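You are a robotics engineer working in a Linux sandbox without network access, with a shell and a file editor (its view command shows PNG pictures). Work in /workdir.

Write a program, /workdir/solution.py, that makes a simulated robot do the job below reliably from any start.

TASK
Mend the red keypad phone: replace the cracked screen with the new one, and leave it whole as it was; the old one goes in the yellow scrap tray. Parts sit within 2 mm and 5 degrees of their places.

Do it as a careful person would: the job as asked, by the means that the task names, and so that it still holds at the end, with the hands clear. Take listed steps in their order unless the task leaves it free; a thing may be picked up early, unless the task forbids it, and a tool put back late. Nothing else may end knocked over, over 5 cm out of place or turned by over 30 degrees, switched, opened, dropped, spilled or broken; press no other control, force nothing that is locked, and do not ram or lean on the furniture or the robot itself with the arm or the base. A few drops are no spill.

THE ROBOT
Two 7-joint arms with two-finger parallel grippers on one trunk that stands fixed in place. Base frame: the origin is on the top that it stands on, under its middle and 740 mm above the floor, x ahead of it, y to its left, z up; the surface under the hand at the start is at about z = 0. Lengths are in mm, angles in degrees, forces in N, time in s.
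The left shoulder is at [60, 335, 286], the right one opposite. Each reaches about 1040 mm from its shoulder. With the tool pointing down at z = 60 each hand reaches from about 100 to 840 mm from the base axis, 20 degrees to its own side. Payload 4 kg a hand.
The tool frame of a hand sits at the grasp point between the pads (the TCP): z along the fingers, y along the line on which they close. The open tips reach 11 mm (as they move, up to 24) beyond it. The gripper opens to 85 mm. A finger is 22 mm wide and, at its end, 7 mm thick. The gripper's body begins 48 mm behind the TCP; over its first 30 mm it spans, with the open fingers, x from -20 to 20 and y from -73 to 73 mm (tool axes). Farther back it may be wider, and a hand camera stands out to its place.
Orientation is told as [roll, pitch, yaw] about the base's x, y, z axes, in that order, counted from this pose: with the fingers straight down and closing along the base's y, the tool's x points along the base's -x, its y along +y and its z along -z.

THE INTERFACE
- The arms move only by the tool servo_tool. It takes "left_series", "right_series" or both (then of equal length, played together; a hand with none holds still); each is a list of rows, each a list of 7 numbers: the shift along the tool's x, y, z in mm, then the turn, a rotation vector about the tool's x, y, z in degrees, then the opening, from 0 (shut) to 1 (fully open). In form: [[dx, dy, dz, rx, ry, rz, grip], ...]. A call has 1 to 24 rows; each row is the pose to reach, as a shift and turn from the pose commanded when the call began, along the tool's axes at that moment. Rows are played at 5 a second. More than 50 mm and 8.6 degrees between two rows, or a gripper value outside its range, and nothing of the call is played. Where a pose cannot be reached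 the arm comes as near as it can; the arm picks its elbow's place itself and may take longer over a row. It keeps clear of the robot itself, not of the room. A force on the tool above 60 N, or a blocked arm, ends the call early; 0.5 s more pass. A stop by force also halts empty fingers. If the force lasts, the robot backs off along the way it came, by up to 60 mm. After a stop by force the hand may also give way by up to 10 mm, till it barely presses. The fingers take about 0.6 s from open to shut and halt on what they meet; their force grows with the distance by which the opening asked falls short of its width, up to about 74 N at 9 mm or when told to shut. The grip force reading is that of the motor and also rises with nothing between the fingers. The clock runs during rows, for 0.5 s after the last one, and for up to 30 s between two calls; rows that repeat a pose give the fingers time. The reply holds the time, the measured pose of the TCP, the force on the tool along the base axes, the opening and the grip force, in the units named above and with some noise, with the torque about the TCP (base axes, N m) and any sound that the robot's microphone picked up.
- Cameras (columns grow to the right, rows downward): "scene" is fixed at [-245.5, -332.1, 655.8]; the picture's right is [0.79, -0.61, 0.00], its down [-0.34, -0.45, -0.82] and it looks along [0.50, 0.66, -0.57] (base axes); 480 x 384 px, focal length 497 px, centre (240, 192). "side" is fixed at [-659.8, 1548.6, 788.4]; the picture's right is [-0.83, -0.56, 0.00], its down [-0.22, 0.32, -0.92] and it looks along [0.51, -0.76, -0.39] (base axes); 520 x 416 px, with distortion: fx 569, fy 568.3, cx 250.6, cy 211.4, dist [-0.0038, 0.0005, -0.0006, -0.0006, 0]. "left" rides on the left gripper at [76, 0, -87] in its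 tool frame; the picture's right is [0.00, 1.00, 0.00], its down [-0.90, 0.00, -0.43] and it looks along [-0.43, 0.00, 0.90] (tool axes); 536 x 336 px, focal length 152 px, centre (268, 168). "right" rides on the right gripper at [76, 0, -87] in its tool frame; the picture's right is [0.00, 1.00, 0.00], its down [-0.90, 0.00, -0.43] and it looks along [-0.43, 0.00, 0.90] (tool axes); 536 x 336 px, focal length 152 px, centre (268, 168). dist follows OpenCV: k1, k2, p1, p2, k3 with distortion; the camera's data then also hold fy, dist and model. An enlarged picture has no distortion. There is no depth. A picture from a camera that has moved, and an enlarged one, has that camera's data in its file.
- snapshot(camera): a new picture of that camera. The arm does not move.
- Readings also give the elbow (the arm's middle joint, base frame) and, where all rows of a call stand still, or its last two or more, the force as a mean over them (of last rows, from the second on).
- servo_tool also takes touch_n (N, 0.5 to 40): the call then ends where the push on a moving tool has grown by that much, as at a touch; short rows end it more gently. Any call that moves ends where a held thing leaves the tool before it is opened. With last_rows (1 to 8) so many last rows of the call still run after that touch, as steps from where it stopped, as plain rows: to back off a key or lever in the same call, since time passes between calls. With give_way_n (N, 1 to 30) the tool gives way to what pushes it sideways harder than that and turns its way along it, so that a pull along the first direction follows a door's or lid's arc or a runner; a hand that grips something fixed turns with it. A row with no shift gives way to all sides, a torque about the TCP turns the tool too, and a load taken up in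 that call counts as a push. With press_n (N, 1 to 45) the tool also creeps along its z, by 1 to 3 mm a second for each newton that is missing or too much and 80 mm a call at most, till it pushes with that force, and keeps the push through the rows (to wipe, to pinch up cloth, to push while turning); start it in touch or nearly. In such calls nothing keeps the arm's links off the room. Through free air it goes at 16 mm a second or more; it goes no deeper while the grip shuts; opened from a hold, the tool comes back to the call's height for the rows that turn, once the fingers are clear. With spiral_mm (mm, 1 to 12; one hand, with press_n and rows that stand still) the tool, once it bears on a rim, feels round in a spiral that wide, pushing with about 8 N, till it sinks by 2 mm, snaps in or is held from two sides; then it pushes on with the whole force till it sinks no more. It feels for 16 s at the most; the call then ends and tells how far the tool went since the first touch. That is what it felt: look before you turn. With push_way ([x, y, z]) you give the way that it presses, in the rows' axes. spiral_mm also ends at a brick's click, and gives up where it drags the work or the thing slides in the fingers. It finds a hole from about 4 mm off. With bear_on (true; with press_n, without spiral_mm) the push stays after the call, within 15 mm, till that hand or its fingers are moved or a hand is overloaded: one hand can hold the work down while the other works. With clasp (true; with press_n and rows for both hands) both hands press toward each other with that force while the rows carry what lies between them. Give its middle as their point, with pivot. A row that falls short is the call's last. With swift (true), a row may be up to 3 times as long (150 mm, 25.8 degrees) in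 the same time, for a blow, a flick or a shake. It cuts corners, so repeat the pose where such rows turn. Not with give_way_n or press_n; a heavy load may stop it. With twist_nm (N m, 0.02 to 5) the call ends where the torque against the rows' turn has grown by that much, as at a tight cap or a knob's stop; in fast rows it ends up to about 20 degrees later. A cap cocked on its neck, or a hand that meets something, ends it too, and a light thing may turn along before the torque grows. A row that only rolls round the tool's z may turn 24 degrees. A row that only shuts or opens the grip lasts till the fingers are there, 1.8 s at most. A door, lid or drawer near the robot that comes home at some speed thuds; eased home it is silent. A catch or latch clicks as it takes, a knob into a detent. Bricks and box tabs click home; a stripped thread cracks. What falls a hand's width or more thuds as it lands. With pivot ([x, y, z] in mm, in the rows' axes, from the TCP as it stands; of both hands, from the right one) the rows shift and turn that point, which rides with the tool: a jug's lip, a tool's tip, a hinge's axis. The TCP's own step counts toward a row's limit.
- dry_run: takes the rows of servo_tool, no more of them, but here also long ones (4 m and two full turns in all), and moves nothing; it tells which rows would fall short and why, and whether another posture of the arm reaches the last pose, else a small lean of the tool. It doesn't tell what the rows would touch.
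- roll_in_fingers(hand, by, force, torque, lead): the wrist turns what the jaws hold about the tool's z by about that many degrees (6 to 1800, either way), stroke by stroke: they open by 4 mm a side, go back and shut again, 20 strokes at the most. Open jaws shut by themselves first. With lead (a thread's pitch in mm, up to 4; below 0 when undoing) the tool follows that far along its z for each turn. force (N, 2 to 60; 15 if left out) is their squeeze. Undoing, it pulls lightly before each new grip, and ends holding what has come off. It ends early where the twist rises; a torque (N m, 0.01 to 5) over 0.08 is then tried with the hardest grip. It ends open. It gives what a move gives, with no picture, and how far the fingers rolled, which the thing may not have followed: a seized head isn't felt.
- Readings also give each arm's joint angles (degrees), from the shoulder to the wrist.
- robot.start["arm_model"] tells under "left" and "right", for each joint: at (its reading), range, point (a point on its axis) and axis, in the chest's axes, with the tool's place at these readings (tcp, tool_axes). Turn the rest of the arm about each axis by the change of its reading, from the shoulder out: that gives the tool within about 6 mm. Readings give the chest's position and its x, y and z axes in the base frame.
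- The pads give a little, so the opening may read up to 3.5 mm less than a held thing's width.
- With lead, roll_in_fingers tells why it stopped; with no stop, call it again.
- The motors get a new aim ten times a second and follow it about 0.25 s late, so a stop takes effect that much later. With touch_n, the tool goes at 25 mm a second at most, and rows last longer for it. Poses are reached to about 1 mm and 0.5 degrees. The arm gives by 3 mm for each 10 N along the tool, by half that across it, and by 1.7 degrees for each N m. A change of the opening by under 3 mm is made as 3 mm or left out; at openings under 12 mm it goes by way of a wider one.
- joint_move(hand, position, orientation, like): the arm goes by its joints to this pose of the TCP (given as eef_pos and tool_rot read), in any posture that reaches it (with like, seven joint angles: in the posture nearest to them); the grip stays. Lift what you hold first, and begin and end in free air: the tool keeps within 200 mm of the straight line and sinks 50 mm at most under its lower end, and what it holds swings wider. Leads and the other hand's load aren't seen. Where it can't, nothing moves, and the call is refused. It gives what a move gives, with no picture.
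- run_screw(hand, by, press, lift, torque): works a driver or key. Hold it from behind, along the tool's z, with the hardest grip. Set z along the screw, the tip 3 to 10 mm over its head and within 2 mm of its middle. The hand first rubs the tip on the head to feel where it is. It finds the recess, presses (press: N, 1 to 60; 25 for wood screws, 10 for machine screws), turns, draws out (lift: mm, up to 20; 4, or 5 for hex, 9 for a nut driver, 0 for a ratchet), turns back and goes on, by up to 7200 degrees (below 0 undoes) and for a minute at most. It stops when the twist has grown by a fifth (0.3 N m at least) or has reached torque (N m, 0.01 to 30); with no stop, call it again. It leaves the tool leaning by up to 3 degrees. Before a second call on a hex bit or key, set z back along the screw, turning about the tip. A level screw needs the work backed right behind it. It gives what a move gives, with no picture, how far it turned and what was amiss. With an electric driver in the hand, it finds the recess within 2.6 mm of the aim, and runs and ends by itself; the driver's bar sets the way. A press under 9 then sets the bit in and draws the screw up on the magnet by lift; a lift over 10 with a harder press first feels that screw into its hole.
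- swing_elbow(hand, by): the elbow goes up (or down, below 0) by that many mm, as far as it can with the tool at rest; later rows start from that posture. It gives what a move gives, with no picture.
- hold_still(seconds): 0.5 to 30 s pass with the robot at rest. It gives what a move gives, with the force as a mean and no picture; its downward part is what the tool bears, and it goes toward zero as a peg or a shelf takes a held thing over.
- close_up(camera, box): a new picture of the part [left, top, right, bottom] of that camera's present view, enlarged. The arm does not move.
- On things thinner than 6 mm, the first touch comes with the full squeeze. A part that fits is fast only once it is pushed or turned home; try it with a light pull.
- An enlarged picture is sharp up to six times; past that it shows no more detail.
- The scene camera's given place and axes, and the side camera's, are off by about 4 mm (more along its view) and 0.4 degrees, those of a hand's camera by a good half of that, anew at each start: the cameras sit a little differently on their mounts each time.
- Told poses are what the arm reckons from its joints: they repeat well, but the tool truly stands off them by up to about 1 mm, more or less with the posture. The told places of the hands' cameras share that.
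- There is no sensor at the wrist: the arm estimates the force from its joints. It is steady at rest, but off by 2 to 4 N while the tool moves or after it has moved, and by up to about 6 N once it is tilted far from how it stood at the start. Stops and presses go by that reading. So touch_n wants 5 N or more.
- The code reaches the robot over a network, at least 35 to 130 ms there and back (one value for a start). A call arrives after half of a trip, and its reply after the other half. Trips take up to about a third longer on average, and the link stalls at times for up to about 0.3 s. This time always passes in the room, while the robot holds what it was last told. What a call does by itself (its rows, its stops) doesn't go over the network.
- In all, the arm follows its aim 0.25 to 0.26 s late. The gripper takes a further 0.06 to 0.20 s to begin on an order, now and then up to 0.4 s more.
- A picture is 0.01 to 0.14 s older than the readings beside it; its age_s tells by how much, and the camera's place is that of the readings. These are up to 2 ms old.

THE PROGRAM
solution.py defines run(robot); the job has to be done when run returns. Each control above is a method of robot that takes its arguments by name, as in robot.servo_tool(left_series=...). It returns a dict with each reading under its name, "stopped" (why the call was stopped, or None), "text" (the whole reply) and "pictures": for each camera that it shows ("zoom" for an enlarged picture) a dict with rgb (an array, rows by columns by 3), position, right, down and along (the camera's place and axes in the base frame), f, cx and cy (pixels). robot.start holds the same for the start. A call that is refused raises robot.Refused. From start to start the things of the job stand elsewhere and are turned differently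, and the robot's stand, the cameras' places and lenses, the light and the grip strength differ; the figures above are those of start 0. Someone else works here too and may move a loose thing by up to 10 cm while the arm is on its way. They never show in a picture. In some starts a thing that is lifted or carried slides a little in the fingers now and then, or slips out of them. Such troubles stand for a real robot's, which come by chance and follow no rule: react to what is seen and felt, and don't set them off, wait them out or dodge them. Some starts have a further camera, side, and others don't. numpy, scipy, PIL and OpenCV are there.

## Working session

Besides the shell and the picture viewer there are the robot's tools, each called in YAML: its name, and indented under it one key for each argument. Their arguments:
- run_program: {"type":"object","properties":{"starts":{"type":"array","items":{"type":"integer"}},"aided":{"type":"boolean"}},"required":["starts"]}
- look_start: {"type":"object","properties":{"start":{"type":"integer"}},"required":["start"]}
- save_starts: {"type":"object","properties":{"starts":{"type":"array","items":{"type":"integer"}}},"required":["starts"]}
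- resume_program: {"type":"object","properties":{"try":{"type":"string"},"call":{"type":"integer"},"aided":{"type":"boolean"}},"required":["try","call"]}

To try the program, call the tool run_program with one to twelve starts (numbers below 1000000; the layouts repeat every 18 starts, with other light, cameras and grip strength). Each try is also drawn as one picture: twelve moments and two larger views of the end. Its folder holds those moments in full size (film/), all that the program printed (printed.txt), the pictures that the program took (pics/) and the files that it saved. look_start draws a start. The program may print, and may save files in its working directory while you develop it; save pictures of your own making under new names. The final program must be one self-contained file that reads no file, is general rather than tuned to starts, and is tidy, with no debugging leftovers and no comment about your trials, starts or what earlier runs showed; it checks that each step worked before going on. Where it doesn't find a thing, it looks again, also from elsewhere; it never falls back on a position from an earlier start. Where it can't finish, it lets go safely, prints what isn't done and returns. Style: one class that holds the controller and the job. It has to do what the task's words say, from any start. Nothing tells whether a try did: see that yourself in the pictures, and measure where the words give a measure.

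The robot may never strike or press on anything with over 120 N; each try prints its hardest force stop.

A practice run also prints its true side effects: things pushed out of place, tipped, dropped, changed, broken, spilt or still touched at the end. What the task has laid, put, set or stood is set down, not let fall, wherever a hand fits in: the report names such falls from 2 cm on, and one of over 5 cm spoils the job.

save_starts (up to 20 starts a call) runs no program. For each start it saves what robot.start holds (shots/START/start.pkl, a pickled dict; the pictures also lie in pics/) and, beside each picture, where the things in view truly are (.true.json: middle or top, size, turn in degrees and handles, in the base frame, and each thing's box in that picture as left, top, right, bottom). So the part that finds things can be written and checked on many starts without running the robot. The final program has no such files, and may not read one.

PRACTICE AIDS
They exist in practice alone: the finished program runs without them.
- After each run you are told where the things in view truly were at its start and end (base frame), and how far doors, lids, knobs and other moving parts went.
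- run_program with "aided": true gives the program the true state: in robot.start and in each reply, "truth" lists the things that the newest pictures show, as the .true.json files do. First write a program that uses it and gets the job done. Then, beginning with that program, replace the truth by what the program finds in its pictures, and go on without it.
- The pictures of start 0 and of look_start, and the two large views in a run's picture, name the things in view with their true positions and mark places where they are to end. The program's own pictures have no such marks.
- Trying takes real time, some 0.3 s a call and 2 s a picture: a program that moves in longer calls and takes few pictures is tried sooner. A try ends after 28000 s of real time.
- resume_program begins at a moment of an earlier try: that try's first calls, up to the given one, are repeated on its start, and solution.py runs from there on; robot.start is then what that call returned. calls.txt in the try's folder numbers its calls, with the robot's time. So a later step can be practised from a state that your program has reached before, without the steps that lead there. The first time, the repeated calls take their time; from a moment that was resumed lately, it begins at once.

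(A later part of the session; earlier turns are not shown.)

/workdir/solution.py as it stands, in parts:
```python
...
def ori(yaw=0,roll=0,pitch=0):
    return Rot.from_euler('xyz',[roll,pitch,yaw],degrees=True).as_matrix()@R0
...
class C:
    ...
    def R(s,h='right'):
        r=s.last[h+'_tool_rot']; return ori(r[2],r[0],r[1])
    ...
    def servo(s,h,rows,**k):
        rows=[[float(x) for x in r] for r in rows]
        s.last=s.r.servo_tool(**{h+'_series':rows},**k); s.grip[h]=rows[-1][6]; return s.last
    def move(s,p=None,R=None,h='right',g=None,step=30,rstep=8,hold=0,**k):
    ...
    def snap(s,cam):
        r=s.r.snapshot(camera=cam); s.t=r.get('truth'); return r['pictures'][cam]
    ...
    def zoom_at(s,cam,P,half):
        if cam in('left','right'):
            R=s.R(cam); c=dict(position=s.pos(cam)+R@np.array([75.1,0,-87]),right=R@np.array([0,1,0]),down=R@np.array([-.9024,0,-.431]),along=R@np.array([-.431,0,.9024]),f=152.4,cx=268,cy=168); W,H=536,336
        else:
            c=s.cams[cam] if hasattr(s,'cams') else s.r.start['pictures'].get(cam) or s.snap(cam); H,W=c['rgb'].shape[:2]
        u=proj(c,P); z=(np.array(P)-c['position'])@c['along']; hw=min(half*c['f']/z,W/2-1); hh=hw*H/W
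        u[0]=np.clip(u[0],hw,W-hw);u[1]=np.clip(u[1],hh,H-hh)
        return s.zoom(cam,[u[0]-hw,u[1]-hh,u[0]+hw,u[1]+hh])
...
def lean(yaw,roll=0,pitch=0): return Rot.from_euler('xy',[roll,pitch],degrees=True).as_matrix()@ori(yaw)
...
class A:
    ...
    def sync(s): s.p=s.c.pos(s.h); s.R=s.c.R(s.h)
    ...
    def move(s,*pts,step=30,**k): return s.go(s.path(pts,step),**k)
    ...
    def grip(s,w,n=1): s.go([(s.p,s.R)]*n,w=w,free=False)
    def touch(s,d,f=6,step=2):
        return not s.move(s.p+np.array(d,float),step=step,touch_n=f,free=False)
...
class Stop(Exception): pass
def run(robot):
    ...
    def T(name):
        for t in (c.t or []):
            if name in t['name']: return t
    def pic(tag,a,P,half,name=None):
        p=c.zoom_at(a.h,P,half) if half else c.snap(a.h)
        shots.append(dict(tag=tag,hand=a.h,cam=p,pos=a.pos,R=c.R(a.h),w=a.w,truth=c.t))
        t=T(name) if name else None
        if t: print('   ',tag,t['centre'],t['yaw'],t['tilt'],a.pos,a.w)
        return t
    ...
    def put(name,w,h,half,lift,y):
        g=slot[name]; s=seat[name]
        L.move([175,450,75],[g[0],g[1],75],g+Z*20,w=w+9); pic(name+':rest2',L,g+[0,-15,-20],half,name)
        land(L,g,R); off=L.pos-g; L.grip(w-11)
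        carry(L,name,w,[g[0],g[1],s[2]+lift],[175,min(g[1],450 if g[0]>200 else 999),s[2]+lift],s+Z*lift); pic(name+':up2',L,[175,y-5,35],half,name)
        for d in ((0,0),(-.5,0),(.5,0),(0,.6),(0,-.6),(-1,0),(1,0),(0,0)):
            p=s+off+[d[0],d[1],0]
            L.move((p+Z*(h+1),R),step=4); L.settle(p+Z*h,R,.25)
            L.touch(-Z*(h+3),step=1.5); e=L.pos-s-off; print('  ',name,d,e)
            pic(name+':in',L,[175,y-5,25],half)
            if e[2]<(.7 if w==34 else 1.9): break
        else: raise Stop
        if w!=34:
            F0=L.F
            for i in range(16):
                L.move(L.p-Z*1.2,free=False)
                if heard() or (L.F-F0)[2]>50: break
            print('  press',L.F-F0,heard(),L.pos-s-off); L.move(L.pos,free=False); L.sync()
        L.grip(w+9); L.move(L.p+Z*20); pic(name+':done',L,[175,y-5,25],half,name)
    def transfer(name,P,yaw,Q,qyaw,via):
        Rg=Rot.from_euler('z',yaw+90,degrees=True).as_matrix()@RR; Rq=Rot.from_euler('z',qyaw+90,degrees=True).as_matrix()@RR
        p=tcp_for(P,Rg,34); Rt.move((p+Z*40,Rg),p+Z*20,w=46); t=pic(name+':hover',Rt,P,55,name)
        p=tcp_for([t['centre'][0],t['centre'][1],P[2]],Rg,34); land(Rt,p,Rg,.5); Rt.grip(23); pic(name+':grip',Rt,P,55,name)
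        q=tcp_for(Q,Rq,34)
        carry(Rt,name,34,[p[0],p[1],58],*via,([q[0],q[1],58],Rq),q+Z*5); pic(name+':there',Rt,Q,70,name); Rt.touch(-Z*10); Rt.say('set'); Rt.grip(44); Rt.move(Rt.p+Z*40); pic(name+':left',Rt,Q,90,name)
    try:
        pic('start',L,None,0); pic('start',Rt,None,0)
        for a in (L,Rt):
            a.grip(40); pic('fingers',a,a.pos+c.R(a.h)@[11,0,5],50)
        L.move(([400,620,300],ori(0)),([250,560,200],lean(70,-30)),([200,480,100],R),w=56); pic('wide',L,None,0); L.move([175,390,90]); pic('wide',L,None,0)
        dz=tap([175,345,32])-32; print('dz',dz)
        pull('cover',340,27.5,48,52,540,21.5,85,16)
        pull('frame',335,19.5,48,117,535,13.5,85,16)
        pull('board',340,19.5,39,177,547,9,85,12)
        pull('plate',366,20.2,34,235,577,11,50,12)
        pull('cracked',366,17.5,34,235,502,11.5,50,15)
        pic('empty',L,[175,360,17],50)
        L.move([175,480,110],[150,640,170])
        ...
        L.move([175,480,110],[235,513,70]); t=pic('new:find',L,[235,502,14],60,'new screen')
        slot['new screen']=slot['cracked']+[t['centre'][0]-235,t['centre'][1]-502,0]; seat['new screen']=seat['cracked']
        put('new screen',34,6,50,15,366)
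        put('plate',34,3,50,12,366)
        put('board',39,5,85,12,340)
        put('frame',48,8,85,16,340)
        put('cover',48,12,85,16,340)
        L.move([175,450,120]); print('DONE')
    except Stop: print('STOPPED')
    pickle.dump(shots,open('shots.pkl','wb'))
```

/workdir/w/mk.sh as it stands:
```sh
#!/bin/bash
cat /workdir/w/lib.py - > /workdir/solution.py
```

View /workdir/w/a.png

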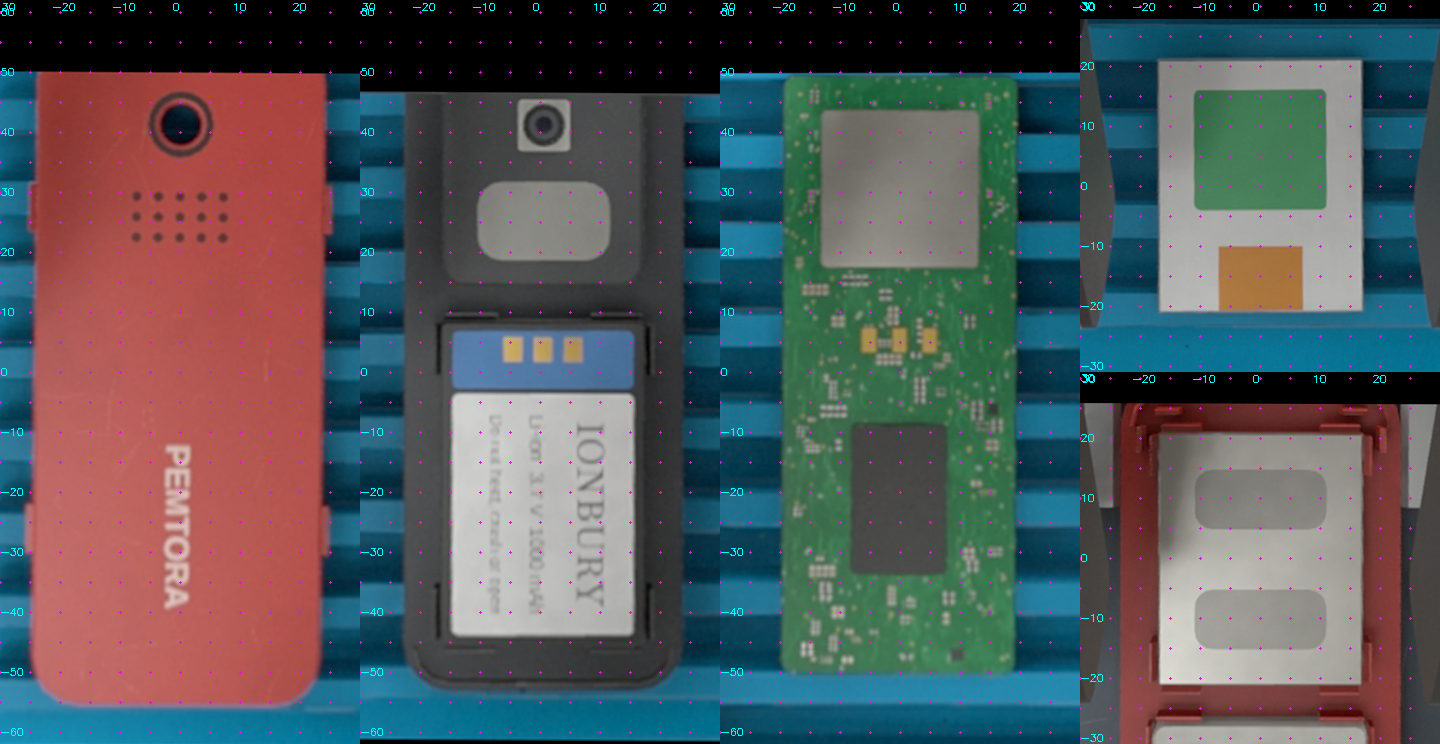

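```bash
cd /workdir; python3 - <<'EOF'
s=open('solution.py').read()
s=s.replace("p=c.zoom_at(a.h,P,half) if half else c.snap(a.h)","p=c.zoom_at(a.h,np.array(P)+[0,7 if half==85 else 0,0],108 if half==85 else half) if half else c.snap(a.h)")
s=s.replace("""        for d in ((0,0),(-.5,0),(.5,0),(0,.6),(0,-.6),(-1,0),(1,0),(0,0)):""","""        for d in ((0,0),(-.5,0),(.5,0),(0,.6),(0,-.6)):""")
s=s.replace("""            L.touch(-Z*(h+3),step=1.5); e=L.pos-s-off; print('  ',name,d,e)
""","""            L.touch(-Z*(h+3),step=1.5); e=L.pos-s-off; print('  ',name,d,e)
            if e[2]>3:
                c.servo('left',[[0,0,0,0,0,0,c.grip['left']]]*3,press_n=8,spiral_mm=2,push_way=[float(v) for v in L.R.T@(-Z)]); L.sync(); e=L.pos-s-off; print('   spiral',e)
""")
s=s.replace("        pic('start',L,None,0); pic('start',Rt,None,0)\n","")
s=s.replace("L.move(([400,620,300],ori(0)),([250,560,200],lean(70,-30)),([200,480,100],R),w=56); pic('wide',L,None,0);","L.move(([400,620,300],ori(0)),([260,640,220],lean(70,-30)),([170,640,170],R),w=56); pic('wide',L,None,0); pic('restview',L,[155,520,10],220); L.move([190,480,110]); pic('wide',L,None,0); pic('tableview',L,[180,260,10],260);")
s=s.replace("    except Stop: print('STOPPED')","    except Stop: print('STOPPED')\n    except Exception as e: print('ERR',repr(e))")
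open('solution.py','w').write(s)
EOF
```

```text
(no output)
```

run_program:
  starts: [0,1,3,4,5,6,7,8]
  aided: true

```text
start 0: the program ran to its end; ended at 225 s after 207 calls; force stops 0; side effects: none; picture: runs/020_start0/film.png
truly, at the start (base frame, mm): new screen middle [214.0, 168.0, 13.0], turned -98.0 degrees; inner frame middle [175.0, 340.0, 24.0], turned -90.0 degrees; red battery cover middle [175.0, 340.0, 24.0], turned -90.0 degrees; yellow scrap tray top [80.0, 155.0, 4.0], turned -90.0 degrees; keypad phone leaflet middle [441.0, 221.0, 133.0], turned -83.0 degrees; screen rest middle [209.0, 169.0, 6.0], turned -98.0 degrees; ribbed rest middle [155.0, 540.0, 6.0], turned -90.0 degrees; yellow scrap tray middle [80.0, 155.0, 13.0], turned -90.0 degrees
truly, at the end (base frame, mm): key mat middle [175.0, 315.0, 19.0], turned -90.0 degrees; new screen middle [175.0, 366.0, 18.0], turned -90.0 degrees; backing plate middle [231.0, 576.0, 12.0], turned -89.0 degrees; keypad battery middle [116.0, 520.0, 23.0], turned -88.0 degrees; red faceplate middle [175.0, 340.0, 19.0], turned -90.0 degrees; keypad board middle [177.0, 547.0, 12.0], turned -90.0 degrees; inner frame middle [115.0, 539.0, 18.0], turned -88.0 degrees; red battery cover middle [50.0, 541.0, 19.0], turned -89.0 degrees; cracked screen middle [79.0, 156.0, 6.0], turned -55.0 degrees; yellow scrap tray top [80.0, 155.0, 4.0], turned -90.0 degrees; ribbed rest middle [155.0, 540.0, 6.0], turned -90.0 degrees; screen rest middle [209.0, 169.0, 6.0], turned -98.0 degrees; keypad phone leaflet middle [441.0, 221.0, 133.0], turned -83.0 degrees; yellow scrap tray middle [80.0, 155.0, 13.0], turned -90.0 degrees
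 -90.0 0 [175.7 376.8  64.1] 43.7
plate top 21.53
  depth 1.8 34.0
    plate:grip [175.0, 365.0, 21.0] -90.0 0 [174.9 377.5  43.9] 34.0
    plate:up [175.0, 364.0, 33.0] -90.0 0 [175.2 376.7  55.6] 34.0
    plate:set [235.0, 576.0, 12.0] -90.0 0 [235.  588.   34.6] 34.0
    plate:rest [235.0, 576.0, 12.0] -90.0 0 [234.6 587.7  54.4] 43.3
    cracked:seat [175.0, 366.0, 18.0] -90.0 0 [174.4 376.6  61.3] 43.3
    cracked:grip [175.0, 366.0, 18.0] -90.0 0 [174.9 377.1  41.3] 34.0
    cracked:up [175.0, 366.0, 33.0] -90.0 0 [175.4 376.4  56.6] 34.0
    cracked:set [235.0, 502.0, 13.0] -90.0 0 [235.1 512.8  36.1] 34.0
    cracked:rest [235.0, 501.0, 13.0] -90.0 0 [234.8 512.6  55.7] 43.7
    wide [214.0, 168.0, 13.0] -98.0 0 [259.7 129.3 159.3] 40.0
    cracked:hover [235.0, 501.0, 13.0] -90.0 0 [233.9 491.2  55.4] 45.9
    cracked:grip [235.0, 502.0, 13.0] -90.0 0 [235.1 490.1  35.1] 34.0
    cracked:there [79.0, 156.0, 11.0] -55.0 0 [ 85.7 146.4  33.8] 34.0
set t 165.5 p [85.8, 146.6, 28.3] r [-0.4, 49.9, -55.6] F [0.8, 0.7, 0.5] T [0.06, -0.02, 0.19] w 34.0 68.8 stopped in row 5 (right hand): the force on the tool changed []
    cracked:left [79.0, 156.0, 6.0] -55.0 0 [ 85.8 145.5  68.5] 44.4
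    wide [214.0, 168.0, 13.0] -98.0 0 [199.7 149.5 130.3] 44.4
    new screen:hover [214.0, 168.0, 13.0] -98.0 0 [212.9 158.1  55.5] 44.4
    new screen:grip [214.0, 168.0, 13.0] -98.0 1 [212.2 157.4  34.9] 34.0
    new screen:there [236.0, 502.0, 18.0] -90.0 1 [235.8 491.5  40.4] 34.0
set t 182.2 p [236.1, 491.9, 35.1] r [0.1, 50.1, -90.1] F [-1.5, 0.4, 0.6] T [0.11, -0.32, -0.18] w 34.0 66.7 stopped in row 5 (right hand): the force on the tool changed []
    new screen:left [236.0, 503.0, 13.0] -90.0 0 [235.2 490.9  74.7] 44.4
    new:find [236.0, 503.0, 13.0] -90.0 0 [235.2 511.6  69.8] 43.7
    new screen:rest2 [236.0, 503.0, 13.0] -90.0 0 [235.8 513.9  55.8] 43.7
    new screen:up2 [175.0, 366.0, 33.0] -90.0 1 [175.  376.8  56.9] 34.0
   new screen (0, 0) [-0.1  0.2  0.6]
    new screen:done [175.0, 366.0, 18.0] -90.0 0 [174.9 376.4  62. ] 43.3
    plate:rest2 [235.0, 576.0, 12.0] -90.0 0 [235.5 587.6  54. ] 43.3
!! t 220.5 p [235.0, 588.9, 36.6] r [-0.2, 49.8, 89.9] F [-1.7, 1.5, -2.1] T [-0.29, -0.17, 0.32] w 23.3 0.1 stopped in row 1 (left hand): the held thing left the tool;  []
LOST plate 223.6 [174.6 376.4  56. ] 23.3 [] None
    lost [231.0, 576.0, 12.0] -89.0 0 [174.8 377.6  95.5] 23.3
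    lost2 [231.0, 576.0, 12.0] -89.0 0 [174.8 377.6  95.5] 23.3
STOPPED

start 1: the program ran to its end; ended at 349 s after 311 calls; force stops 0; side effects: none; picture: runs/020_start1/film.png
truly, at the start (base frame, mm): new screen middle [310.0, 284.0, 13.0], turned -96.0 degrees; red faceplate middle [175.0, 340.0, 19.0], turned -90.0 degrees; inner frame middle [175.0, 340.0, 24.0], turned -90.0 degrees; red battery cover middle [175.0, 340.0, 24.0], turned -90.0 degrees; yellow scrap tray top [80.0, 155.0, 4.0], turned -90.0 degrees; keypad phone leaflet middle [486.0, 246.0, 133.0], turned -83.0 degrees; screen rest middle [305.0, 284.0, 6.0], turned -96.0 degrees; ribbed rest middle [155.0, 540.0, 6.0], turned -90.0 degrees; yellow scrap tray middle [80.0, 155.0, 13.0], turned -90.0 degrees
truly, at the end (base frame, mm): new screen middle [175.0, 366.0, 18.0], turned -90.0 degrees; red faceplate middle [175.0, 340.0, 19.0], turned -90.0 degrees; inner frame middle [175.0, 340.0, 25.0], turned -89.0 degrees; red battery cover middle [175.0, 340.0, 26.0], turned -89.0 degrees; cracked screen middle [81.0, 154.0, 6.0], turned -55.0 degrees; yellow scrap tray top [80.0, 155.0, 4.0], turned -90.0 degrees; ribbed rest middle [155.0, 540.0, 6.0], turned -90.0 degrees; screen rest middle [305.0, 284.0, 6.0], turned -96.0 degrees; yellow scrap tray middle [80.0, 155.0, 13.0], turned -90.0 degrees; keypad phone leaflet middle [486.0, 246.0, 133.0], turned -83.0 degrees
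0, 13.0] -96.0 0 [259.8 130.2 159.5] 40.4
    cracked:hover [235.0, 502.0, 13.0] -90.0 0 [234.4 491.2  55.9] 46.4
    cracked:grip [235.0, 502.0, 13.0] -90.0 0 [235.1 491.4  35.5] 34.0
    cracked:there [80.0, 154.0, 12.0] -55.0 0 [ 87.  145.4  34.1] 34.0
set t 164.7 p [87.2, 145.6, 28.4] r [-0.2, 50.2, -54.8] F [0.2, -0.4, 1.1] T [0.11, -0.06, 0.1] w 34.0 66.0 stopped in row 5 (right hand): the force on the tool changed []
    cracked:left [81.0, 154.0, 6.0] -55.0 0 [ 87.3 145.3  68.8] 44.4
    wide [310.0, 284.0, 13.0] -96.0 0 [199.8 149.6 130.4] 44.4
    new screen:hover [310.0, 284.0, 13.0] -96.0 0 [309.1 274.   55.4] 44.4
    new screen:grip [310.0, 284.0, 13.0] -96.0 0 [308.9 273.1  35.3] 34.0
    new screen:there [235.0, 502.0, 18.0] -90.0 0 [234.9 491.3  40.2] 34.0
set t 179.8 p [235.4, 491.1, 35.1] r [0.1, 50.0, -89.9] F [-0.4, -0.9, 1.1] T [0.12, -0.12, 0.02] w 34.0 65.0 stopped in row 5 (right hand): the force on the tool changed []
    new screen:left [235.0, 502.0, 13.0] -90.0 0 [234.9 491.   75.7] 44.4
    new:find [235.0, 502.0, 13.0] -90.0 0 [235.5 512.3  69.5] 43.6
    new screen:rest2 [235.0, 502.0, 13.0] -90.0 0 [235.2 512.1  54.6] 43.6
    new screen:up2 [175.0, 365.0, 33.0] -90.0 0 [175.1 376.3  55.4] 34.0
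   new screen (0, 0) [-0.1  0.   3.9]
   spiral [0. 0. 0.]
    new screen:done [175.0, 366.0, 18.0] -90.0 0 [175.2 376.3  60.2] 43.6
    plate:rest2 [235.0, 576.0, 12.0] -90.0 0 [235.  588.2  54.9] 43.6
    plate:up2 [175.0, 365.0, 32.0] -90.0 0 [174.4 377.5  55.3] 34.0
   plate (0, 0) [ 0.   0.4 -0.3]
    plate:done [175.0, 366.0, 21.0] -90.0 0 [174.9 377.1  63.2] 43.2
    board:rest2 [177.0, 547.0, 12.0] -90.0 0 [176.6 557.1  52. ] 48.0
    board:up2 [175.0, 340.0, 35.0] -90.0 0 [175.2 350.4  54.4] 38.8
   board (0, 0) [-0.  -0.5  1.4]
  press [-0.1  3.1 13.5] ['snap'] [ 0.1 -0.1  0.1]
    board:done [175.0, 340.0, 23.0] -90.0 0 [174.9 351.1  62. ] 48.4
    frame:rest2 [115.0, 541.0, 18.0] -88.0 0 [116.8 545.4  56.3] 57.6
    frame:up2 [175.0, 340.0, 39.0] -88.0 0 [175.2 344.2  57.6] 48.0
   frame (0, 0) [0.6 0.  1.3]
  press [-1.3 11.7 52.4] [] [ 0.3 -0.1  0.7]
    frame:done [175.0, 340.0, 25.0] -88.0 0 [173.5 343.1  63. ] 56.8
    cover:rest2 [50.0, 540.0, 19.0] -89.0 0 [ 52.5 549.3  63.6] 56.8
    cover:up2 [175.0, 339.0, 41.0] -90.0 0 [174.6 348.1  65.6] 48.0
   cover (0, 0) [0.1 0.1 9.7]
   spiral [0.2 0.5 1.4]
  press [-3.6  7.2 50.1] [] [0.5 0.1 0.6]
    cover:done [175.0, 340.0, 26.0] -89.0 0 [175.8 349.   67.5] 56.8
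DONE

start 3: the program ran to its end; ended at 345 s after 307 calls; force stops 0; side effects: none; picture: runs/020_start3/film.png
truly, at the start (base frame, mm): new screen middle [268.0, 199.0, 13.0], turned -69.0 degrees; red faceplate middle [175.0, 340.0, 19.0], turned -90.0 degrees; inner frame middle [175.0, 340.0, 24.0], turned -90.0 degrees; red battery cover middle [175.0, 340.0, 24.0], turned -90.0 degrees; yellow scrap tray top [80.0, 155.0, 4.0], turned -90.0 degrees; keypad phone leaflet middle [479.0, 214.0, 133.0], turned -93.0 degrees; screen rest middle [263.0, 197.0, 6.0], turned -69.0 degrees; ribbed rest middle [155.0, 540.0, 6.0], turned -90.0 degrees; yellow scrap tray middle [80.0, 155.0, 13.0], turned -90.0 degrees
truly, at the end (base frame, mm): new screen middle [175.0, 366.0, 18.0], turned -90.0 degrees; red faceplate middle [175.0, 340.0, 19.0], turned -90.0 degrees; inner frame middle [175.0, 340.0, 24.0], turned -89.0 degrees; red battery cover middle [175.0, 340.0, 24.0], turned -89.0 degrees; cracked screen middle [79.0, 156.0, 6.0], turned -55.0 degrees; yellow scrap tray top [80.0, 155.0, 4.0], turned -90.0 degrees; ribbed rest middle [155.0, 540.0, 6.0], turned -90.0 degrees; screen rest middle [263.0, 197.0, 6.0], turned -69.0 degrees; yellow scrap tray middle [80.0, 155.0, 13.0], turned -90.0 degrees; keypad phone leaflet middle [479.0, 214.0, 133.0], turned -93.0 degrees
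[268.0, 199.0, 13.0] -69.0 0 [260.  129.7 159.5] 39.6
    cracked:hover [234.0, 502.0, 13.0] -90.0 0 [234.7 491.6  56.2] 45.5
    cracked:grip [234.0, 502.0, 13.0] -90.0 0 [233.7 491.3  35.3] 34.1
    cracked:there [80.0, 155.0, 11.0] -55.0 0 [ 85.3 146.3  33.2] 34.1
set t 173.2 p [85.2, 146.9, 28.1] r [0.3, 50.1, -54.8] F [-1.2, -1.7, -1.2] T [0.29, 0.09, -0.04] w 34.1 47.8 stopped in row 5 (right hand): the force on the tool changed []
    cracked:left [79.0, 156.0, 6.0] -55.0 0 [ 85.8 146.3  68.5] 44.9
    wide [268.0, 199.0, 13.0] -69.0 0 [200.1 149.5 129.6] 44.9
    new screen:hover [268.0, 199.0, 13.0] -69.0 0 [272.2 189.4  54.7] 44.9
    new screen:grip [268.0, 199.0, 13.0] -70.0 1 [272.2 189.1  35.3] 34.1
    new screen:there [234.0, 502.0, 17.0] -90.0 1 [234.5 491.5  39.8] 34.1
set t 190.4 p [234.7, 491.0, 35.9] r [0.0, 50.3, -89.7] F [-1.1, -0.6, -1.1] T [0.18, 0.04, -0.02] w 34.1 47.4 stopped in row 5 (right hand): the force on the tool changed []
    new screen:left [234.0, 502.0, 13.0] -90.0 0 [234.5 490.3  75.9] 44.4
    new:find [234.0, 502.0, 13.0] -90.0 0 [235.3 511.8  70. ] 42.9
    new screen:rest2 [234.0, 502.0, 13.0] -90.0 0 [234.2 513.2  55.7] 42.9
    new screen:up2 [175.0, 365.0, 33.0] -90.0 0 [175.6 375.8  56.2] 34.1
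   new screen (0, 0) [0.  0.2 0.3]
    new screen:done [175.0, 366.0, 18.0] -90.0 0 [175.  375.9  60.7] 42.9
    plate:rest2 [235.0, 576.0, 12.0] -90.0 0 [235.1 588.4  55. ] 42.9
    plate:up2 [174.0, 366.0, 34.0] -90.0 0 [174.8 377.5  56.3] 34.1
   plate (0, 0) [ 0.5  0.2 -1. ]
    plate:done [175.0, 366.0, 21.0] -90.0 0 [175.4 377.9  63.7] 43.1
    board:rest2 [176.0, 547.0, 12.0] -91.0 0 [177.  558.3  52. ] 48.4
    board:up2 [175.0, 340.0, 35.0] -91.0 0 [175.8 350.   55.4] 38.7
   board (0, 0) [-0.2 -0.4  1.6]
  press [-1.4  3.4 21.8] ['snap'] [ 0.1 -0.6  0.5]
    board:done [175.0, 340.0, 24.0] -90.0 0 [175.7 350.2  63.6] 47.5
    frame:rest2 [115.0, 539.0, 18.0] -89.0 0 [117. 544.  55.] 56.8
    frame:up2 [174.0, 339.0, 39.0] -90.0 0 [175.1 343.7  57.5] 48.0
   frame (0, 0) [-0.2 -0.1  1.6]
  press [-2.4  3.6 24.3] ['snap'] [0.3 0.3 0.2]
    frame:done [175.0, 340.0, 24.0] -90.0 0 [175.5 344.1  61.7] 56.8
    cover:rest2 [50.0, 539.0, 19.0] -89.0 0 [ 52.3 548.8  64. ] 56.8
    cover:up2 [176.0, 339.0, 40.0] -89.0 0 [176.4 349.7  65.9] 48.0
   cover (0, 0) [0.2 0.6 8.1]
   spiral [-0.1  0.7  0.3]
  press [-2.5  7.2 48.6] [] [-0.1  0.5 -3.6]
    cover:done [175.0, 340.0, 24.0] -89.0 0 [175.1 349.3  65.8] 57.2
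DONE

start 4: the program ran to its end; ended at 223 s after 215 calls; force stops 0; side effects: none; picture: runs/020_start4/film.png
truly, at the start (base frame, mm): new screen middle [213.0, 136.0, 13.0], turned -84.0 degrees; red faceplate middle [175.0, 340.0, 19.0], turned -90.0 degrees; inner frame middle [175.0, 340.0, 24.0], turned -90.0 degrees; red battery cover middle [175.0, 340.0, 24.0], turned -90.0 degrees; yellow scrap tray top [80.0, 155.0, 4.0], turned -90.0 degrees; keypad phone leaflet middle [453.0, 222.0, 133.0], turned -90.0 degrees; screen rest middle [208.0, 135.0, 6.0], turned -84.0 degrees; ribbed rest middle [155.0, 540.0, 6.0], turned -90.0 degrees; yellow scrap tray middle [80.0, 155.0, 13.0], turned -90.0 degrees
truly, at the end (base frame, mm): key mat middle [175.0, 315.0, 19.0], turned -90.0 degrees; new screen middle [175.0, 366.0, 18.0], turned -90.0 degrees; backing plate middle [185.0, 421.0, 9.0], turned -82.0 degrees; keypad battery middle [116.0, 521.0, 23.0], turned -89.0 degrees; red faceplate middle [175.0, 340.0, 19.0], turned -90.0 degrees; keypad board middle [177.0, 547.0, 12.0], turned -90.0 degrees; inner frame middle [116.0, 540.0, 18.0], turned -89.0 degrees; red battery cover middle [49.0, 540.0, 19.0], turned -89.0 degrees; cracked screen middle [78.0, 156.0, 6.0], turned -55.0 degrees; yellow scrap tray top [80.0, 155.0, 4.0], turned -90.0 degrees; ribbed rest middle [155.0, 540.0, 6.0], turned -90.0 degrees; screen rest middle [208.0, 135.0, 6.0], turned -84.0 degrees; keypad phone leaflet middle [453.0, 222.0, 133.0], turned -90.0 degrees; yellow scrap tray middle [80.0, 155.0, 13.0], turned -90.0 degrees
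0, 21.0] -90.0 0 [175.2 377.4  42.9] 34.0
    plate:up [175.0, 366.0, 33.0] -90.0 0 [175.1 376.9  55.3] 34.0
    plate:set [235.0, 577.0, 12.0] -90.0 0 [235.2 588.2  34.4] 34.0
    plate:rest [235.0, 577.0, 12.0] -90.0 0 [234.6 587.1  54.1] 43.2
    cracked:seat [175.0, 366.0, 18.0] -90.0 0 [175.2 377.   61.9] 43.2
    cracked:grip [175.0, 366.0, 18.0] -90.0 0 [174.7 376.6  40.5] 34.0
    cracked:up [175.0, 366.0, 34.0] -90.0 0 [174.9 376.9  56.3] 34.0
    cracked:set [235.0, 502.0, 13.0] -90.0 0 [235.4 512.9  35.1] 34.0
    cracked:rest [235.0, 502.0, 13.0] -90.0 0 [235.3 512.6  54.9] 42.9
    wide [213.0, 136.0, 13.0] -84.0 0 [259.9 129.9 159.2] 40.9
    cracked:hover [235.0, 502.0, 13.0] -90.0 0 [235.  491.4  55.5] 45.5
    cracked:grip [234.0, 502.0, 13.0] -90.0 0 [235.8 491.2  35.7] 34.0
    cracked:there [78.0, 155.0, 11.0] -55.0 0 [ 86.  146.4  33.8] 34.0
set t 163.8 p [85.8, 147.1, 28.6] r [0.2, 50.2, -55.0] F [2.3, 0.6, 3.3] T [-0.31, 0.13, 0.35] w 34.0 43.6 stopped in row 5 (right hand): the force on the tool changed []
    cracked:left [78.0, 156.0, 6.0] -55.0 0 [ 86.  146.3  68.6] 43.6
    wide [213.0, 136.0, 13.0] -84.0 0 [200.4 149.5 129.2] 43.6
    new screen:hover [213.0, 136.0, 13.0] -84.0 0 [213.8 125.4  54.4] 46.9
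    new screen:grip [212.0, 136.0, 13.0] -84.0 1 [214.2 125.4  35.1] 34.0
    new screen:there [233.0, 502.0, 19.0] -90.0 2 [234.9 492.   41.6] 34.0
set t 179.6 p [234.6, 491.3, 36.0] r [-0.1, 50.1, -89.7] F [2.8, 0.3, 2.9] T [-0.22, 0.43, 0.31] w 34.0 44.2 stopped in row 5 (right hand): the force on the tool changed []
    new screen:left [233.0, 501.0, 13.0] -90.0 0 [234.7 490.7  76.1] 43.6
    new:find [233.0, 501.0, 13.0] -90.0 0 [235.1 512.3  70. ] 42.9
    new screen:rest2 [233.0, 501.0, 13.0] -90.0 0 [233.6 512.1  54.6] 42.9
    new screen:up2 [175.0, 366.0, 33.0] -90.0 0 [174.7 376.   55.7] 34.0
   new screen (0, 0) [ 0.2 -0.   0.1]
    new screen:done [175.0, 366.0, 18.0] -90.0 0 [174.7 376.8  61. ] 42.9
    plate:rest2 [235.0, 577.0, 12.0] -90.0 0 [234.7 588.1  53.5] 42.9
!! t 222.1 p [175.0, 386.4, 54.8] r [0.0, 49.9, 89.9] F [0.1, 2.4, -0.3] T [-0.22, 0.09, 0.08] w 22.8 0.0 stopped in row 14 (left hand): the held thing left the tool; []
LOST plate 222.1 [175.  386.4  54.8] 22.8 [] stopped in row 14 (left hand): the held thing left the tool; the commanded pose is now the measured one
    lost [185.0, 421.0, 9.0] -82.0 22 [174.9 386.1  95.1] 22.8
    lost2 [185.0, 421.0, 9.0] -82.0 22 [174.9 386.1  95.1] 22.8
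STOPPED

start 5: the program ran to its end; ended at 294 s after 269 calls; force stops 0; side effects: none; picture: runs/020_start5/film.png
truly, at the start (base frame, mm): new screen middle [267.0, 202.0, 13.0], turned -111.0 degrees; inner frame middle [175.0, 340.0, 24.0], turned -90.0 degrees; red battery cover middle [175.0, 340.0, 24.0], turned -90.0 degrees; yellow scrap tray top [80.0, 155.0, 4.0], turned -90.0 degrees; keypad phone leaflet middle [461.0, 362.0, 133.0], turned -100.0 degrees; screen rest middle [262.0, 204.0, 6.0], turned -111.0 degrees; ribbed rest middle [155.0, 540.0, 6.0], turned -90.0 degrees; yellow scrap tray middle [80.0, 155.0, 13.0], turned -90.0 degrees
truly, at the end (base frame, mm): new screen middle [175.0, 366.0, 18.0], turned -90.0 degrees; inner frame middle [175.0, 340.0, 24.0], turned -89.0 degrees; red battery cover middle [175.0, 340.0, 24.0], turned -89.0 degrees; cracked screen middle [81.0, 155.0, 6.0], turned -55.0 degrees; yellow scrap tray top [80.0, 155.0, 4.0], turned -90.0 degrees; ribbed rest middle [155.0, 540.0, 6.0], turned -90.0 degrees; screen rest middle [262.0, 204.0, 6.0], turned -111.0 degrees; yellow scrap tray middle [80.0, 155.0, 13.0], turned -90.0 degrees; keypad phone leaflet middle [461.0, 362.0, 133.0], turned -100.0 degrees
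.2] 42.8
    wide [267.0, 202.0, 13.0] -111.0 0 [259.8 130.2 159. ] 40.4
    cracked:hover [235.0, 502.0, 13.0] -90.0 0 [234.4 491.1  55.5] 46.4
    cracked:grip [235.0, 502.0, 13.0] -90.0 0 [234.9 491.4  35.6] 34.0
    cracked:there [81.0, 154.0, 11.0] -55.0 0 [ 86.6 145.5  33.7] 34.0
set t 154.1 p [86.3, 146.2, 28.5] r [0.3, 50.2, -54.6] F [0.8, 2.9, -0.8] T [-0.09, 0.29, 0.7] w 34.0 46.5 stopped in row 5 (right hand): the force on the tool changed []
    cracked:left [81.0, 155.0, 6.0] -55.0 0 [ 86.9 145.8  68.6] 44.8
    wide [267.0, 202.0, 13.0] -111.0 0 [200.4 150.  129.4] 44.8
    new screen:hover [267.0, 202.0, 13.0] -111.0 0 [263.  192.1  55.9] 44.8
    new screen:grip [268.0, 202.0, 13.0] -111.0 0 [263.3 191.9  34.9] 34.0
    new screen:there [235.0, 501.0, 17.0] -90.0 1 [234.5 491.4  40.9] 34.0
set t 169.6 p [235.2, 491.3, 35.3] r [-0.1, 49.9, -89.9] F [-2.0, 3.1, -2.1] T [0.13, 0.03, 0.22] w 34.0 46.6 stopped in row 5 (right hand): the force on the tool changed []
    new screen:left [235.0, 502.0, 13.0] -90.0 0 [234.9 491.   74.8] 44.8
    new:find [235.0, 502.0, 13.0] -90.0 0 [235.4 512.8  70. ] 42.8
    new screen:rest2 [235.0, 502.0, 13.0] -90.0 0 [235.1 513.1  54.7] 42.8
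    new screen:up2 [175.0, 365.0, 33.0] -90.0 0 [175.4 376.   55.5] 34.0
   new screen (0, 0) [ 0.2  0.3 -0.2]
    new screen:done [175.0, 366.0, 18.0] -90.0 0 [175.2 377.7  60.4] 42.8
    plate:rest2 [236.0, 577.0, 12.0] -91.0 0 [235.4 587.3  54.3] 42.8
    plate:up2 [175.0, 366.0, 33.0] -91.0 0 [175.1 377.3  55.4] 34.0
   plate (0, 0) [ 0.1 -0.2  0. ]
    plate:done [175.0, 366.0, 21.0] -91.0 0 [175.1 377.   62.5] 43.2
    board:rest2 [177.0, 547.0, 12.0] -90.0 0 [176.6 557.8  51.9] 48.4
    board:up2 [175.0, 339.0, 35.0] -90.0 0 [175.  349.5  55.3] 38.8
   board (0, 0) [ 0.6 -0.2  1.3]
  press [-1.1  3.  12. ] ['snap'] [0.2 0.2 0.1]
    board:done [175.0, 340.0, 23.0] -90.0 0 [174.3 350.2  62.6] 47.6
    frame:rest2 [116.0, 539.0, 18.0] -89.0 0 [117.2 544.2  56.7] 56.8
    frame:up2 [175.0, 339.0, 39.0] -89.0 0 [174.6 344.2  57.5] 48.0
   frame (0, 0) [-0.   0.1  1.6]
  press [ 0.   7.8 32.9] ['snap'] [-0.   0.9  0.4]
    frame:done [175.0, 340.0, 24.0] -89.0 0 [174.9 344.1  62.2] 57.2
    cover:rest2 [50.0, 539.0, 19.0] -90.0 0 [ 50.9 549.9  64.2] 57.2
    cover:up2 [175.0, 338.0, 40.0] -89.0 0 [174.5 349.1  66. ] 48.0
   cover (0, 0) [0.5 0.9 1.4]
  press [-0.9  5.8 16. ] ['snap'] [0.2 1.4 0.1]
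    cover:done [175.0, 340.0, 24.0] -89.0 0 [174.8 349.7  70. ] 57.2
DONE

start 6: the program ran to its end; ended at 207 s after 190 calls; force stops 0; side effects: none; picture: runs/020_start6/film.png
truly, at the start (base frame, mm): new screen middle [254.0, 165.0, 13.0], turned -61.0 degrees; red faceplate middle [175.0, 340.0, 19.0], turned -90.0 degrees; inner frame middle [175.0, 340.0, 24.0], turned -90.0 degrees; red battery cover middle [175.0, 340.0, 24.0], turned -90.0 degrees; yellow scrap tray top [80.0, 155.0, 4.0], turned -90.0 degrees; keypad phone leaflet middle [492.0, 263.0, 133.0], turned -90.0 degrees; screen rest middle [249.0, 163.0, 6.0], turned -61.0 degrees; ribbed rest middle [155.0, 540.0, 6.0], turned -90.0 degrees; yellow scrap tray middle [80.0, 155.0, 13.0], turned -90.0 degrees
truly, at the end (base frame, mm): key mat middle [175.0, 315.0, 19.0], turned -90.0 degrees; new screen middle [235.0, 502.0, 13.0], turned -90.0 degrees; backing plate middle [235.0, 577.0, 12.0], turned -90.0 degrees; keypad battery middle [115.0, 521.0, 23.0], turned -89.0 degrees; red faceplate middle [175.0, 340.0, 19.0], turned -90.0 degrees; keypad board middle [177.0, 546.0, 12.0], turned -90.0 degrees; inner frame middle [115.0, 540.0, 18.0], turned -89.0 degrees; red battery cover middle [50.0, 540.0, 19.0], turned -90.0 degrees; cracked screen middle [81.0, 155.0, 6.0], turned -58.0 degrees; yellow scrap tray top [80.0, 155.0, 4.0], turned -90.0 degrees; screen rest middle [249.0, 163.0, 6.0], turned -61.0 degrees; ribbed rest middle [155.0, 540.0, 6.0], turned -90.0 degrees; yellow scrap tray middle [80.0, 155.0, 13.0], turned -90.0 degrees; keypad phone leaflet middle [492.0, 263.0, 133.0], turned -90.0 degrees
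  42.3] 38.9
    board:up [174.0, 340.0, 35.0] -90.0 0 [174.4 350.7  54. ] 38.9
    board:set [177.0, 546.0, 12.0] -90.0 0 [176.8 557.2  31.8] 38.9
    board:rest [176.0, 546.0, 12.0] -90.0 0 [177.4 556.3  51.8] 47.5
    plate:seat [175.0, 366.0, 21.0] -90.0 0 [174.6 376.9  63.5] 42.8
plate top 20.73
  depth 1.7 34.0
    plate:grip [175.0, 366.0, 21.0] -90.0 0 [174.9 377.1  43.1] 34.0
    plate:up [174.0, 366.0, 33.0] -90.0 0 [174.9 377.1  55.1] 34.0
    plate:set [235.0, 577.0, 12.0] -90.0 0 [235.2 587.8  34.1] 34.0
    plate:rest [235.0, 577.0, 12.0] -90.0 0 [235.  587.5  53.8] 42.8
    cracked:seat [175.0, 366.0, 18.0] -90.0 0 [174.7 376.5  61.5] 42.8
    cracked:grip [175.0, 366.0, 18.0] -90.0 0 [175.2 377.   40.6] 34.0
    cracked:up [175.0, 366.0, 34.0] -90.0 0 [175.1 376.5  56.7] 34.0
!! t 138.3 p [235.3, 513.6, 38.2] r [0.0, 50.1, 89.8] F [2.1, -0.1, 3.0] T [0.32, 0.26, -0.07] w 22.8 0.0 stopped in row 4 (left hand): the held thing left the tool;  []
    cracked:set [238.0, 503.0, 13.0] -94.0 0 [235.3 513.6  38.2] 22.8
    cracked:rest [238.0, 503.0, 13.0] -94.0 0 [235.6 513.2  58.2] 43.6
    wide [254.0, 165.0, 13.0] -61.0 0 [260.3 130.2 159.9] 40.8
    cracked:hover [238.0, 503.0, 13.0] -94.0 0 [235.3 491.6  56. ] 45.6
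    cracked:grip [238.0, 503.0, 13.0] -94.0 0 [238.3 492.4  35.2] 34.0
    cracked:there [81.0, 155.0, 10.0] -59.0 0 [ 86.5 146.   32.1] 34.0
set t 164.9 p [86.9, 146.0, 28.1] r [0.5, 50.3, -54.5] F [-0.8, 1.6, 1.1] T [-0.12, -0.16, -0.07] w 34.0 52.9 stopped in row 5 (right hand): the force on the tool changed []
    cracked:left [81.0, 155.0, 6.0] -58.0 0 [ 86.6 146.3  67.6] 43.6
    wide [254.0, 165.0, 13.0] -61.0 0 [200.7 150.2 130.2] 43.6
    new screen:hover [254.0, 165.0, 13.0] -61.0 0 [259.1 155.8  54.9] 46.8
    new screen:grip [254.0, 166.0, 13.0] -61.0 1 [259.3 155.8  35.5] 34.0
    new screen:there [235.0, 502.0, 17.0] -90.0 1 [235.  491.2  40.2] 34.0
set t 182.6 p [235.3, 490.8, 35.7] r [0.1, 49.9, -89.8] F [0.7, 2.2, 2.2] T [-0.33, 0.23, -0.04] w 34.0 52.1 stopped in row 5 (right hand): the force on the tool changed []
    new screen:left [235.0, 502.0, 13.0] -90.0 0 [235.5 491.2  76. ] 44.9
    new:find [235.0, 502.0, 13.0] -90.0 0 [235.3 512.3  69.2] 43.6
    new screen:rest2 [235.0, 502.0, 13.0] -90.0 0 [235.6 513.5  58.1] 43.6
LOST new screen 205.4 [175.3 376.6  54.7] 22.3 [] None
    lost [235.0, 502.0, 13.0] -90.0 0 [175.1 376.6  95.6] 22.8
    lost2 [235.0, 502.0, 13.0] -90.0 0 [175.1 376.6  95.6] 22.8
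STOPPED

start 7: the program ran to its end; ended at 218 s after 205 calls; force stops 0; side effects: none; picture: runs/020_start7/film.png
truly, at the start (base frame, mm): new screen middle [282.0, 146.0, 13.0], turned -70.0 degrees; red faceplate middle [175.0, 340.0, 19.0], turned -90.0 degrees; inner frame middle [175.0, 340.0, 24.0], turned -90.0 degrees; red battery cover middle [175.0, 340.0, 24.0], turned -90.0 degrees; yellow scrap tray top [80.0, 155.0, 4.0], turned -90.0 degrees; screen rest middle [277.0, 144.0, 6.0], turned -70.0 degrees; keypad phone leaflet middle [467.0, 283.0, 133.0], turned -86.0 degrees; yellow scrap tray middle [80.0, 155.0, 13.0], turned -90.0 degrees; ribbed rest middle [155.0, 540.0, 6.0], turned -90.0 degrees
truly, at the end (base frame, mm): key mat middle [175.0, 315.0, 19.0], turned -90.0 degrees; new screen middle [175.0, 366.0, 18.0], turned -90.0 degrees; backing plate middle [230.0, 556.0, 12.0], turned -115.0 degrees; keypad battery middle [117.0, 521.0, 23.0], turned -89.0 degrees; red faceplate middle [175.0, 340.0, 19.0], turned -90.0 degrees; keypad board middle [178.0, 547.0, 12.0], turned -90.0 degrees; inner frame middle [117.0, 540.0, 18.0], turned -89.0 degrees; red battery cover middle [50.0, 540.0, 19.0], turned -89.0 degrees; cracked screen middle [79.0, 156.0, 6.0], turned -56.0 degrees; yellow scrap tray top [80.0, 155.0, 4.0], turned -90.0 degrees; ribbed rest middle [155.0, 540.0, 6.0], turned -90.0 degrees; screen rest middle [277.0, 144.0, 6.0], turned -70.0 degrees; yellow scrap tray middle [80.0, 155.0, 13.0], turned -90.0 degrees; keypad phone leaflet middle [467.0, 283.0, 133.0], turned -86.0 degrees
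.0] -90.0 0 [175.2 377.3  54.9] 34.0
    plate:set [235.0, 577.0, 12.0] -90.0 0 [234.6 587.9  34. ] 34.0
    plate:rest [235.0, 577.0, 12.0] -90.0 0 [235.  587.4  54.2] 43.2
    cracked:seat [175.0, 366.0, 18.0] -90.0 0 [174.6 377.4  61. ] 43.2
    cracked:grip [175.0, 366.0, 18.0] -90.0 0 [174.6 377.2  40.9] 34.0
    cracked:up [176.0, 365.0, 33.0] -90.0 0 [175.9 376.5  56.1] 34.0
    cracked:set [236.0, 502.0, 13.0] -90.0 0 [235.5 513.1  35.3] 34.0
    cracked:rest [236.0, 502.0, 13.0] -90.0 0 [234.9 512.6  55. ] 42.8
    wide [282.0, 146.0, 13.0] -70.0 0 [260.4 130.1 159.5] 40.5
    cracked:hover [236.0, 502.0, 13.0] -90.0 0 [236.2 490.8  55.3] 46.2
    cracked:grip [236.0, 502.0, 13.0] -91.0 0 [236.1 491.3  35.4] 34.0
    cracked:there [80.0, 156.0, 8.0] -56.0 0 [ 85.3 146.8  31.2] 34.0
set t 152.8 p [85.6, 146.9, 28.9] r [0.4, 50.1, -54.8] F [0.3, -1.9, 1.3] T [-0.05, -0.05, -0.07] w 34.0 38.2 stopped in row 4 (right hand): the force on the tool changed []
    cracked:left [79.0, 156.0, 6.0] -56.0 0 [ 85.5 146.9  68.6] 44.5
    wide [282.0, 146.0, 13.0] -70.0 0 [199.5 149.3 130. ] 44.5
    new screen:hover [282.0, 146.0, 13.0] -70.0 0 [286.  135.6  54.8] 44.5
    new screen:grip [282.0, 146.0, 13.0] -70.0 1 [285.4 135.9  35. ] 34.0
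    new screen:there [235.0, 503.0, 19.0] -90.0 0 [234.7 491.5  41.4] 34.0
set t 168.2 p [234.7, 491.3, 34.7] r [-0.2, 50.0, -90.1] F [0.0, -0.2, 0.4] T [-0.03, -0.16, -0.01] w 34.0 40.5 stopped in row 5 (right hand): the force on the tool changed []
    new screen:left [235.0, 503.0, 13.0] -90.0 0 [234.5 491.5  74.9] 43.5
    new:find [235.0, 503.0, 13.0] -90.0 0 [234.6 512.9  70.4] 42.8
    new screen:rest2 [235.0, 503.0, 13.0] -90.0 0 [235.6 513.4  55.5] 42.8
    new screen:up2 [175.0, 366.0, 33.0] -90.0 0 [174.5 377.1  55.8] 34.0
   new screen (0, 0) [0.1 0.4 1.5]
   new screen (-0.5, 0) [-0.5  0.   3.7]
   spiral [ 0.4  0.6 -0.3]
    new screen:done [175.0, 366.0, 18.0] -90.0 0 [174.9 378.   59.9] 42.8
    plate:rest2 [235.0, 577.0, 12.0] -90.0 0 [234.6 587.9  54. ] 42.8
!! t 216.7 p [219.6, 553.3, 55.3] r [-0.2, 50.0, 89.8] F [2.8, -3.3, 0.7] T [0.26, 0.11, -0.26] w 22.8 0.1 stopped in row 5 (left hand): the held thing left the tool;  []
LOST plate 216.7 [219.6 553.3  55.3] 22.8 [] stopped in row 5 (left hand): the held thing left the tool; the commanded pose is now the measured one
    lost [230.0, 556.0, 12.0] -115.0 0 [219.8 553.4  95.3] 22.8
    lost2 [230.0, 556.0, 12.0] -115.0 0 [219.8 553.4  95.3] 22.8
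STOPPED

start 8: the program ran to its end; ended at 186 s after 178 calls; force stops 0; side effects: none; picture: runs/020_start8/film.png
truly, at the start (base frame, mm): new screen middle [224.0, 166.0, 13.0], turned -76.0 degrees; red faceplate middle [175.0, 340.0, 19.0], turned -90.0 degrees; inner frame middle [175.0, 340.0, 24.0], turned -90.0 degrees; red battery cover middle [175.0, 340.0, 24.0], turned -90.0 degrees; yellow scrap tray top [80.0, 155.0, 4.0], turned -90.0 degrees; keypad phone leaflet middle [471.0, 376.0, 133.0], turned -79.0 degrees; screen rest middle [219.0, 165.0, 6.0], turned -76.0 degrees; ribbed rest middle [155.0, 540.0, 6.0], turned -90.0 degrees; yellow scrap tray middle [80.0, 155.0, 13.0], turned -90.0 degrees
truly, at the end (base frame, mm): key mat middle [175.0, 315.0, 19.0], turned -90.0 degrees; new screen middle [196.0, 451.0, 4.0], turned -103.0 degrees; backing plate middle [235.0, 576.0, 12.0], turned -90.0 degrees; keypad battery middle [116.0, 520.0, 23.0], turned -88.0 degrees; red faceplate middle [175.0, 340.0, 19.0], turned -90.0 degrees; keypad board middle [177.0, 547.0, 12.0], turned -90.0 degrees; inner frame middle [116.0, 539.0, 18.0], turned -89.0 degrees; red battery cover middle [50.0, 540.0, 19.0], turned -90.0 degrees; cracked screen middle [80.0, 155.0, 6.0], turned -55.0 degrees; yellow scrap tray top [80.0, 155.0, 4.0], turned -90.0 degrees; ribbed rest middle [155.0, 540.0, 6.0], turned -90.0 degrees; screen rest middle [219.0, 165.0, 6.0], turned -76.0 degrees; yellow scrap tray middle [80.0, 155.0, 13.0], turned -90.0 degrees; keypad phone leaflet middle [471.0, 376.0, 133.0], turned -79.0 degrees
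 547.0, 12.0] -90.0 0 [177.  557.8  31.4] 38.8
    board:rest [177.0, 547.0, 12.0] -90.0 0 [177.  556.8  52.1] 47.6
    plate:seat [175.0, 366.0, 21.0] -90.0 0 [174.7 377.   62.7] 42.8
plate top 21.23
  depth 1.7 34.0
    plate:grip [175.0, 366.0, 21.0] -90.0 0 [175.5 376.9  43.4] 34.0
    plate:up [175.0, 366.0, 32.0] -90.0 0 [175.3 377.1  55. ] 34.0
    plate:set [235.0, 576.0, 12.0] -90.0 0 [235.4 587.9  34.5] 34.0
    plate:rest [235.0, 576.0, 12.0] -90.0 0 [234.8 587.5  54.3] 43.3
    cracked:seat [175.0, 366.0, 18.0] -90.0 0 [174.3 376.9  60.5] 43.3
    cracked:grip [175.0, 366.0, 18.0] -90.0 0 [174.8 377.2  40.4] 34.0
    cracked:up [175.0, 365.0, 33.0] -90.0 0 [174.4 376.2  55.7] 34.0
    cracked:set [235.0, 501.0, 13.0] -90.0 0 [235.2 512.4  35. ] 34.0
    cracked:rest [235.0, 501.0, 13.0] -90.0 0 [235.6 512.4  55.3] 42.8
    wide [224.0, 166.0, 13.0] -76.0 0 [259.7 129.8 159.5] 39.6
    cracked:hover [235.0, 501.0, 13.0] -90.0 0 [235.3 491.5  55.9] 45.6
    cracked:grip [235.0, 501.0, 13.0] -90.0 0 [235.1 490.5  35.4] 34.0
    cracked:there [80.0, 155.0, 9.0] -55.0 0 [ 86.3 146.2  31.8] 34.0
set t 153.3 p [86.3, 146.3, 28.2] r [0.4, 50.4, -54.6] F [-0.4, -1.6, 2.7] T [-0.2, -0.27, -0.18] w 34.0 46.6 stopped in row 4 (right hand): the force on the tool changed []
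    cracked:left [80.0, 155.0, 6.0] -55.0 0 [ 86.9 146.3  68.2] 44.8
    wide [224.0, 166.0, 13.0] -76.0 0 [199.7 149.7 129.7] 44.8
    new screen:hover [224.0, 166.0, 13.0] -76.0 0 [226.9 155.   54.9] 44.8
    new screen:grip [224.0, 167.0, 13.0] -76.0 1 [226.6 155.5  35.4] 34.0
    new screen:there [236.0, 503.0, 18.0] -90.0 1 [235.6 491.6  40. ] 34.0
set t 168.3 p [235.6, 491.3, 35.4] r [-0.1, 49.7, -90.1] F [-1.1, -1.8, 3.2] T [0.0, -0.1, -0.22] w 34.0 47.3 stopped in row 5 (right hand): the force on the tool changed []
    new screen:left [235.0, 502.0, 13.0] -90.0 0 [235.4 491.   75.2] 44.8
    new:find [235.0, 502.0, 13.0] -90.0 0 [235.3 512.4  69.1] 42.8
    new screen:rest2 [235.0, 502.0, 13.0] -90.0 0 [235.6 512.6  54.6] 42.8
!! t 184.5 p [175.9, 448.7, 55.1] r [-0.4, 49.9, 89.8] F [-2.7, 3.7, -1.0] T [-0.18, -0.12, 0.29] w 22.8 0.1 stopped in row 8 (left hand): the held thing left the tool;  []
LOST new screen 184.5 [175.9 448.7  55.1] 22.8 [] stopped in row 8 (left hand): the held thing left the tool; the commanded pose is now the measured one
    lost [196.0, 451.0, 4.0] -103.0 5 [176.  448.2  95.1] 22.8
    lost2 [196.0, 451.0, 4.0] -103.0 5 [176.  448.2  95.1] 22.8
STOPPED
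```

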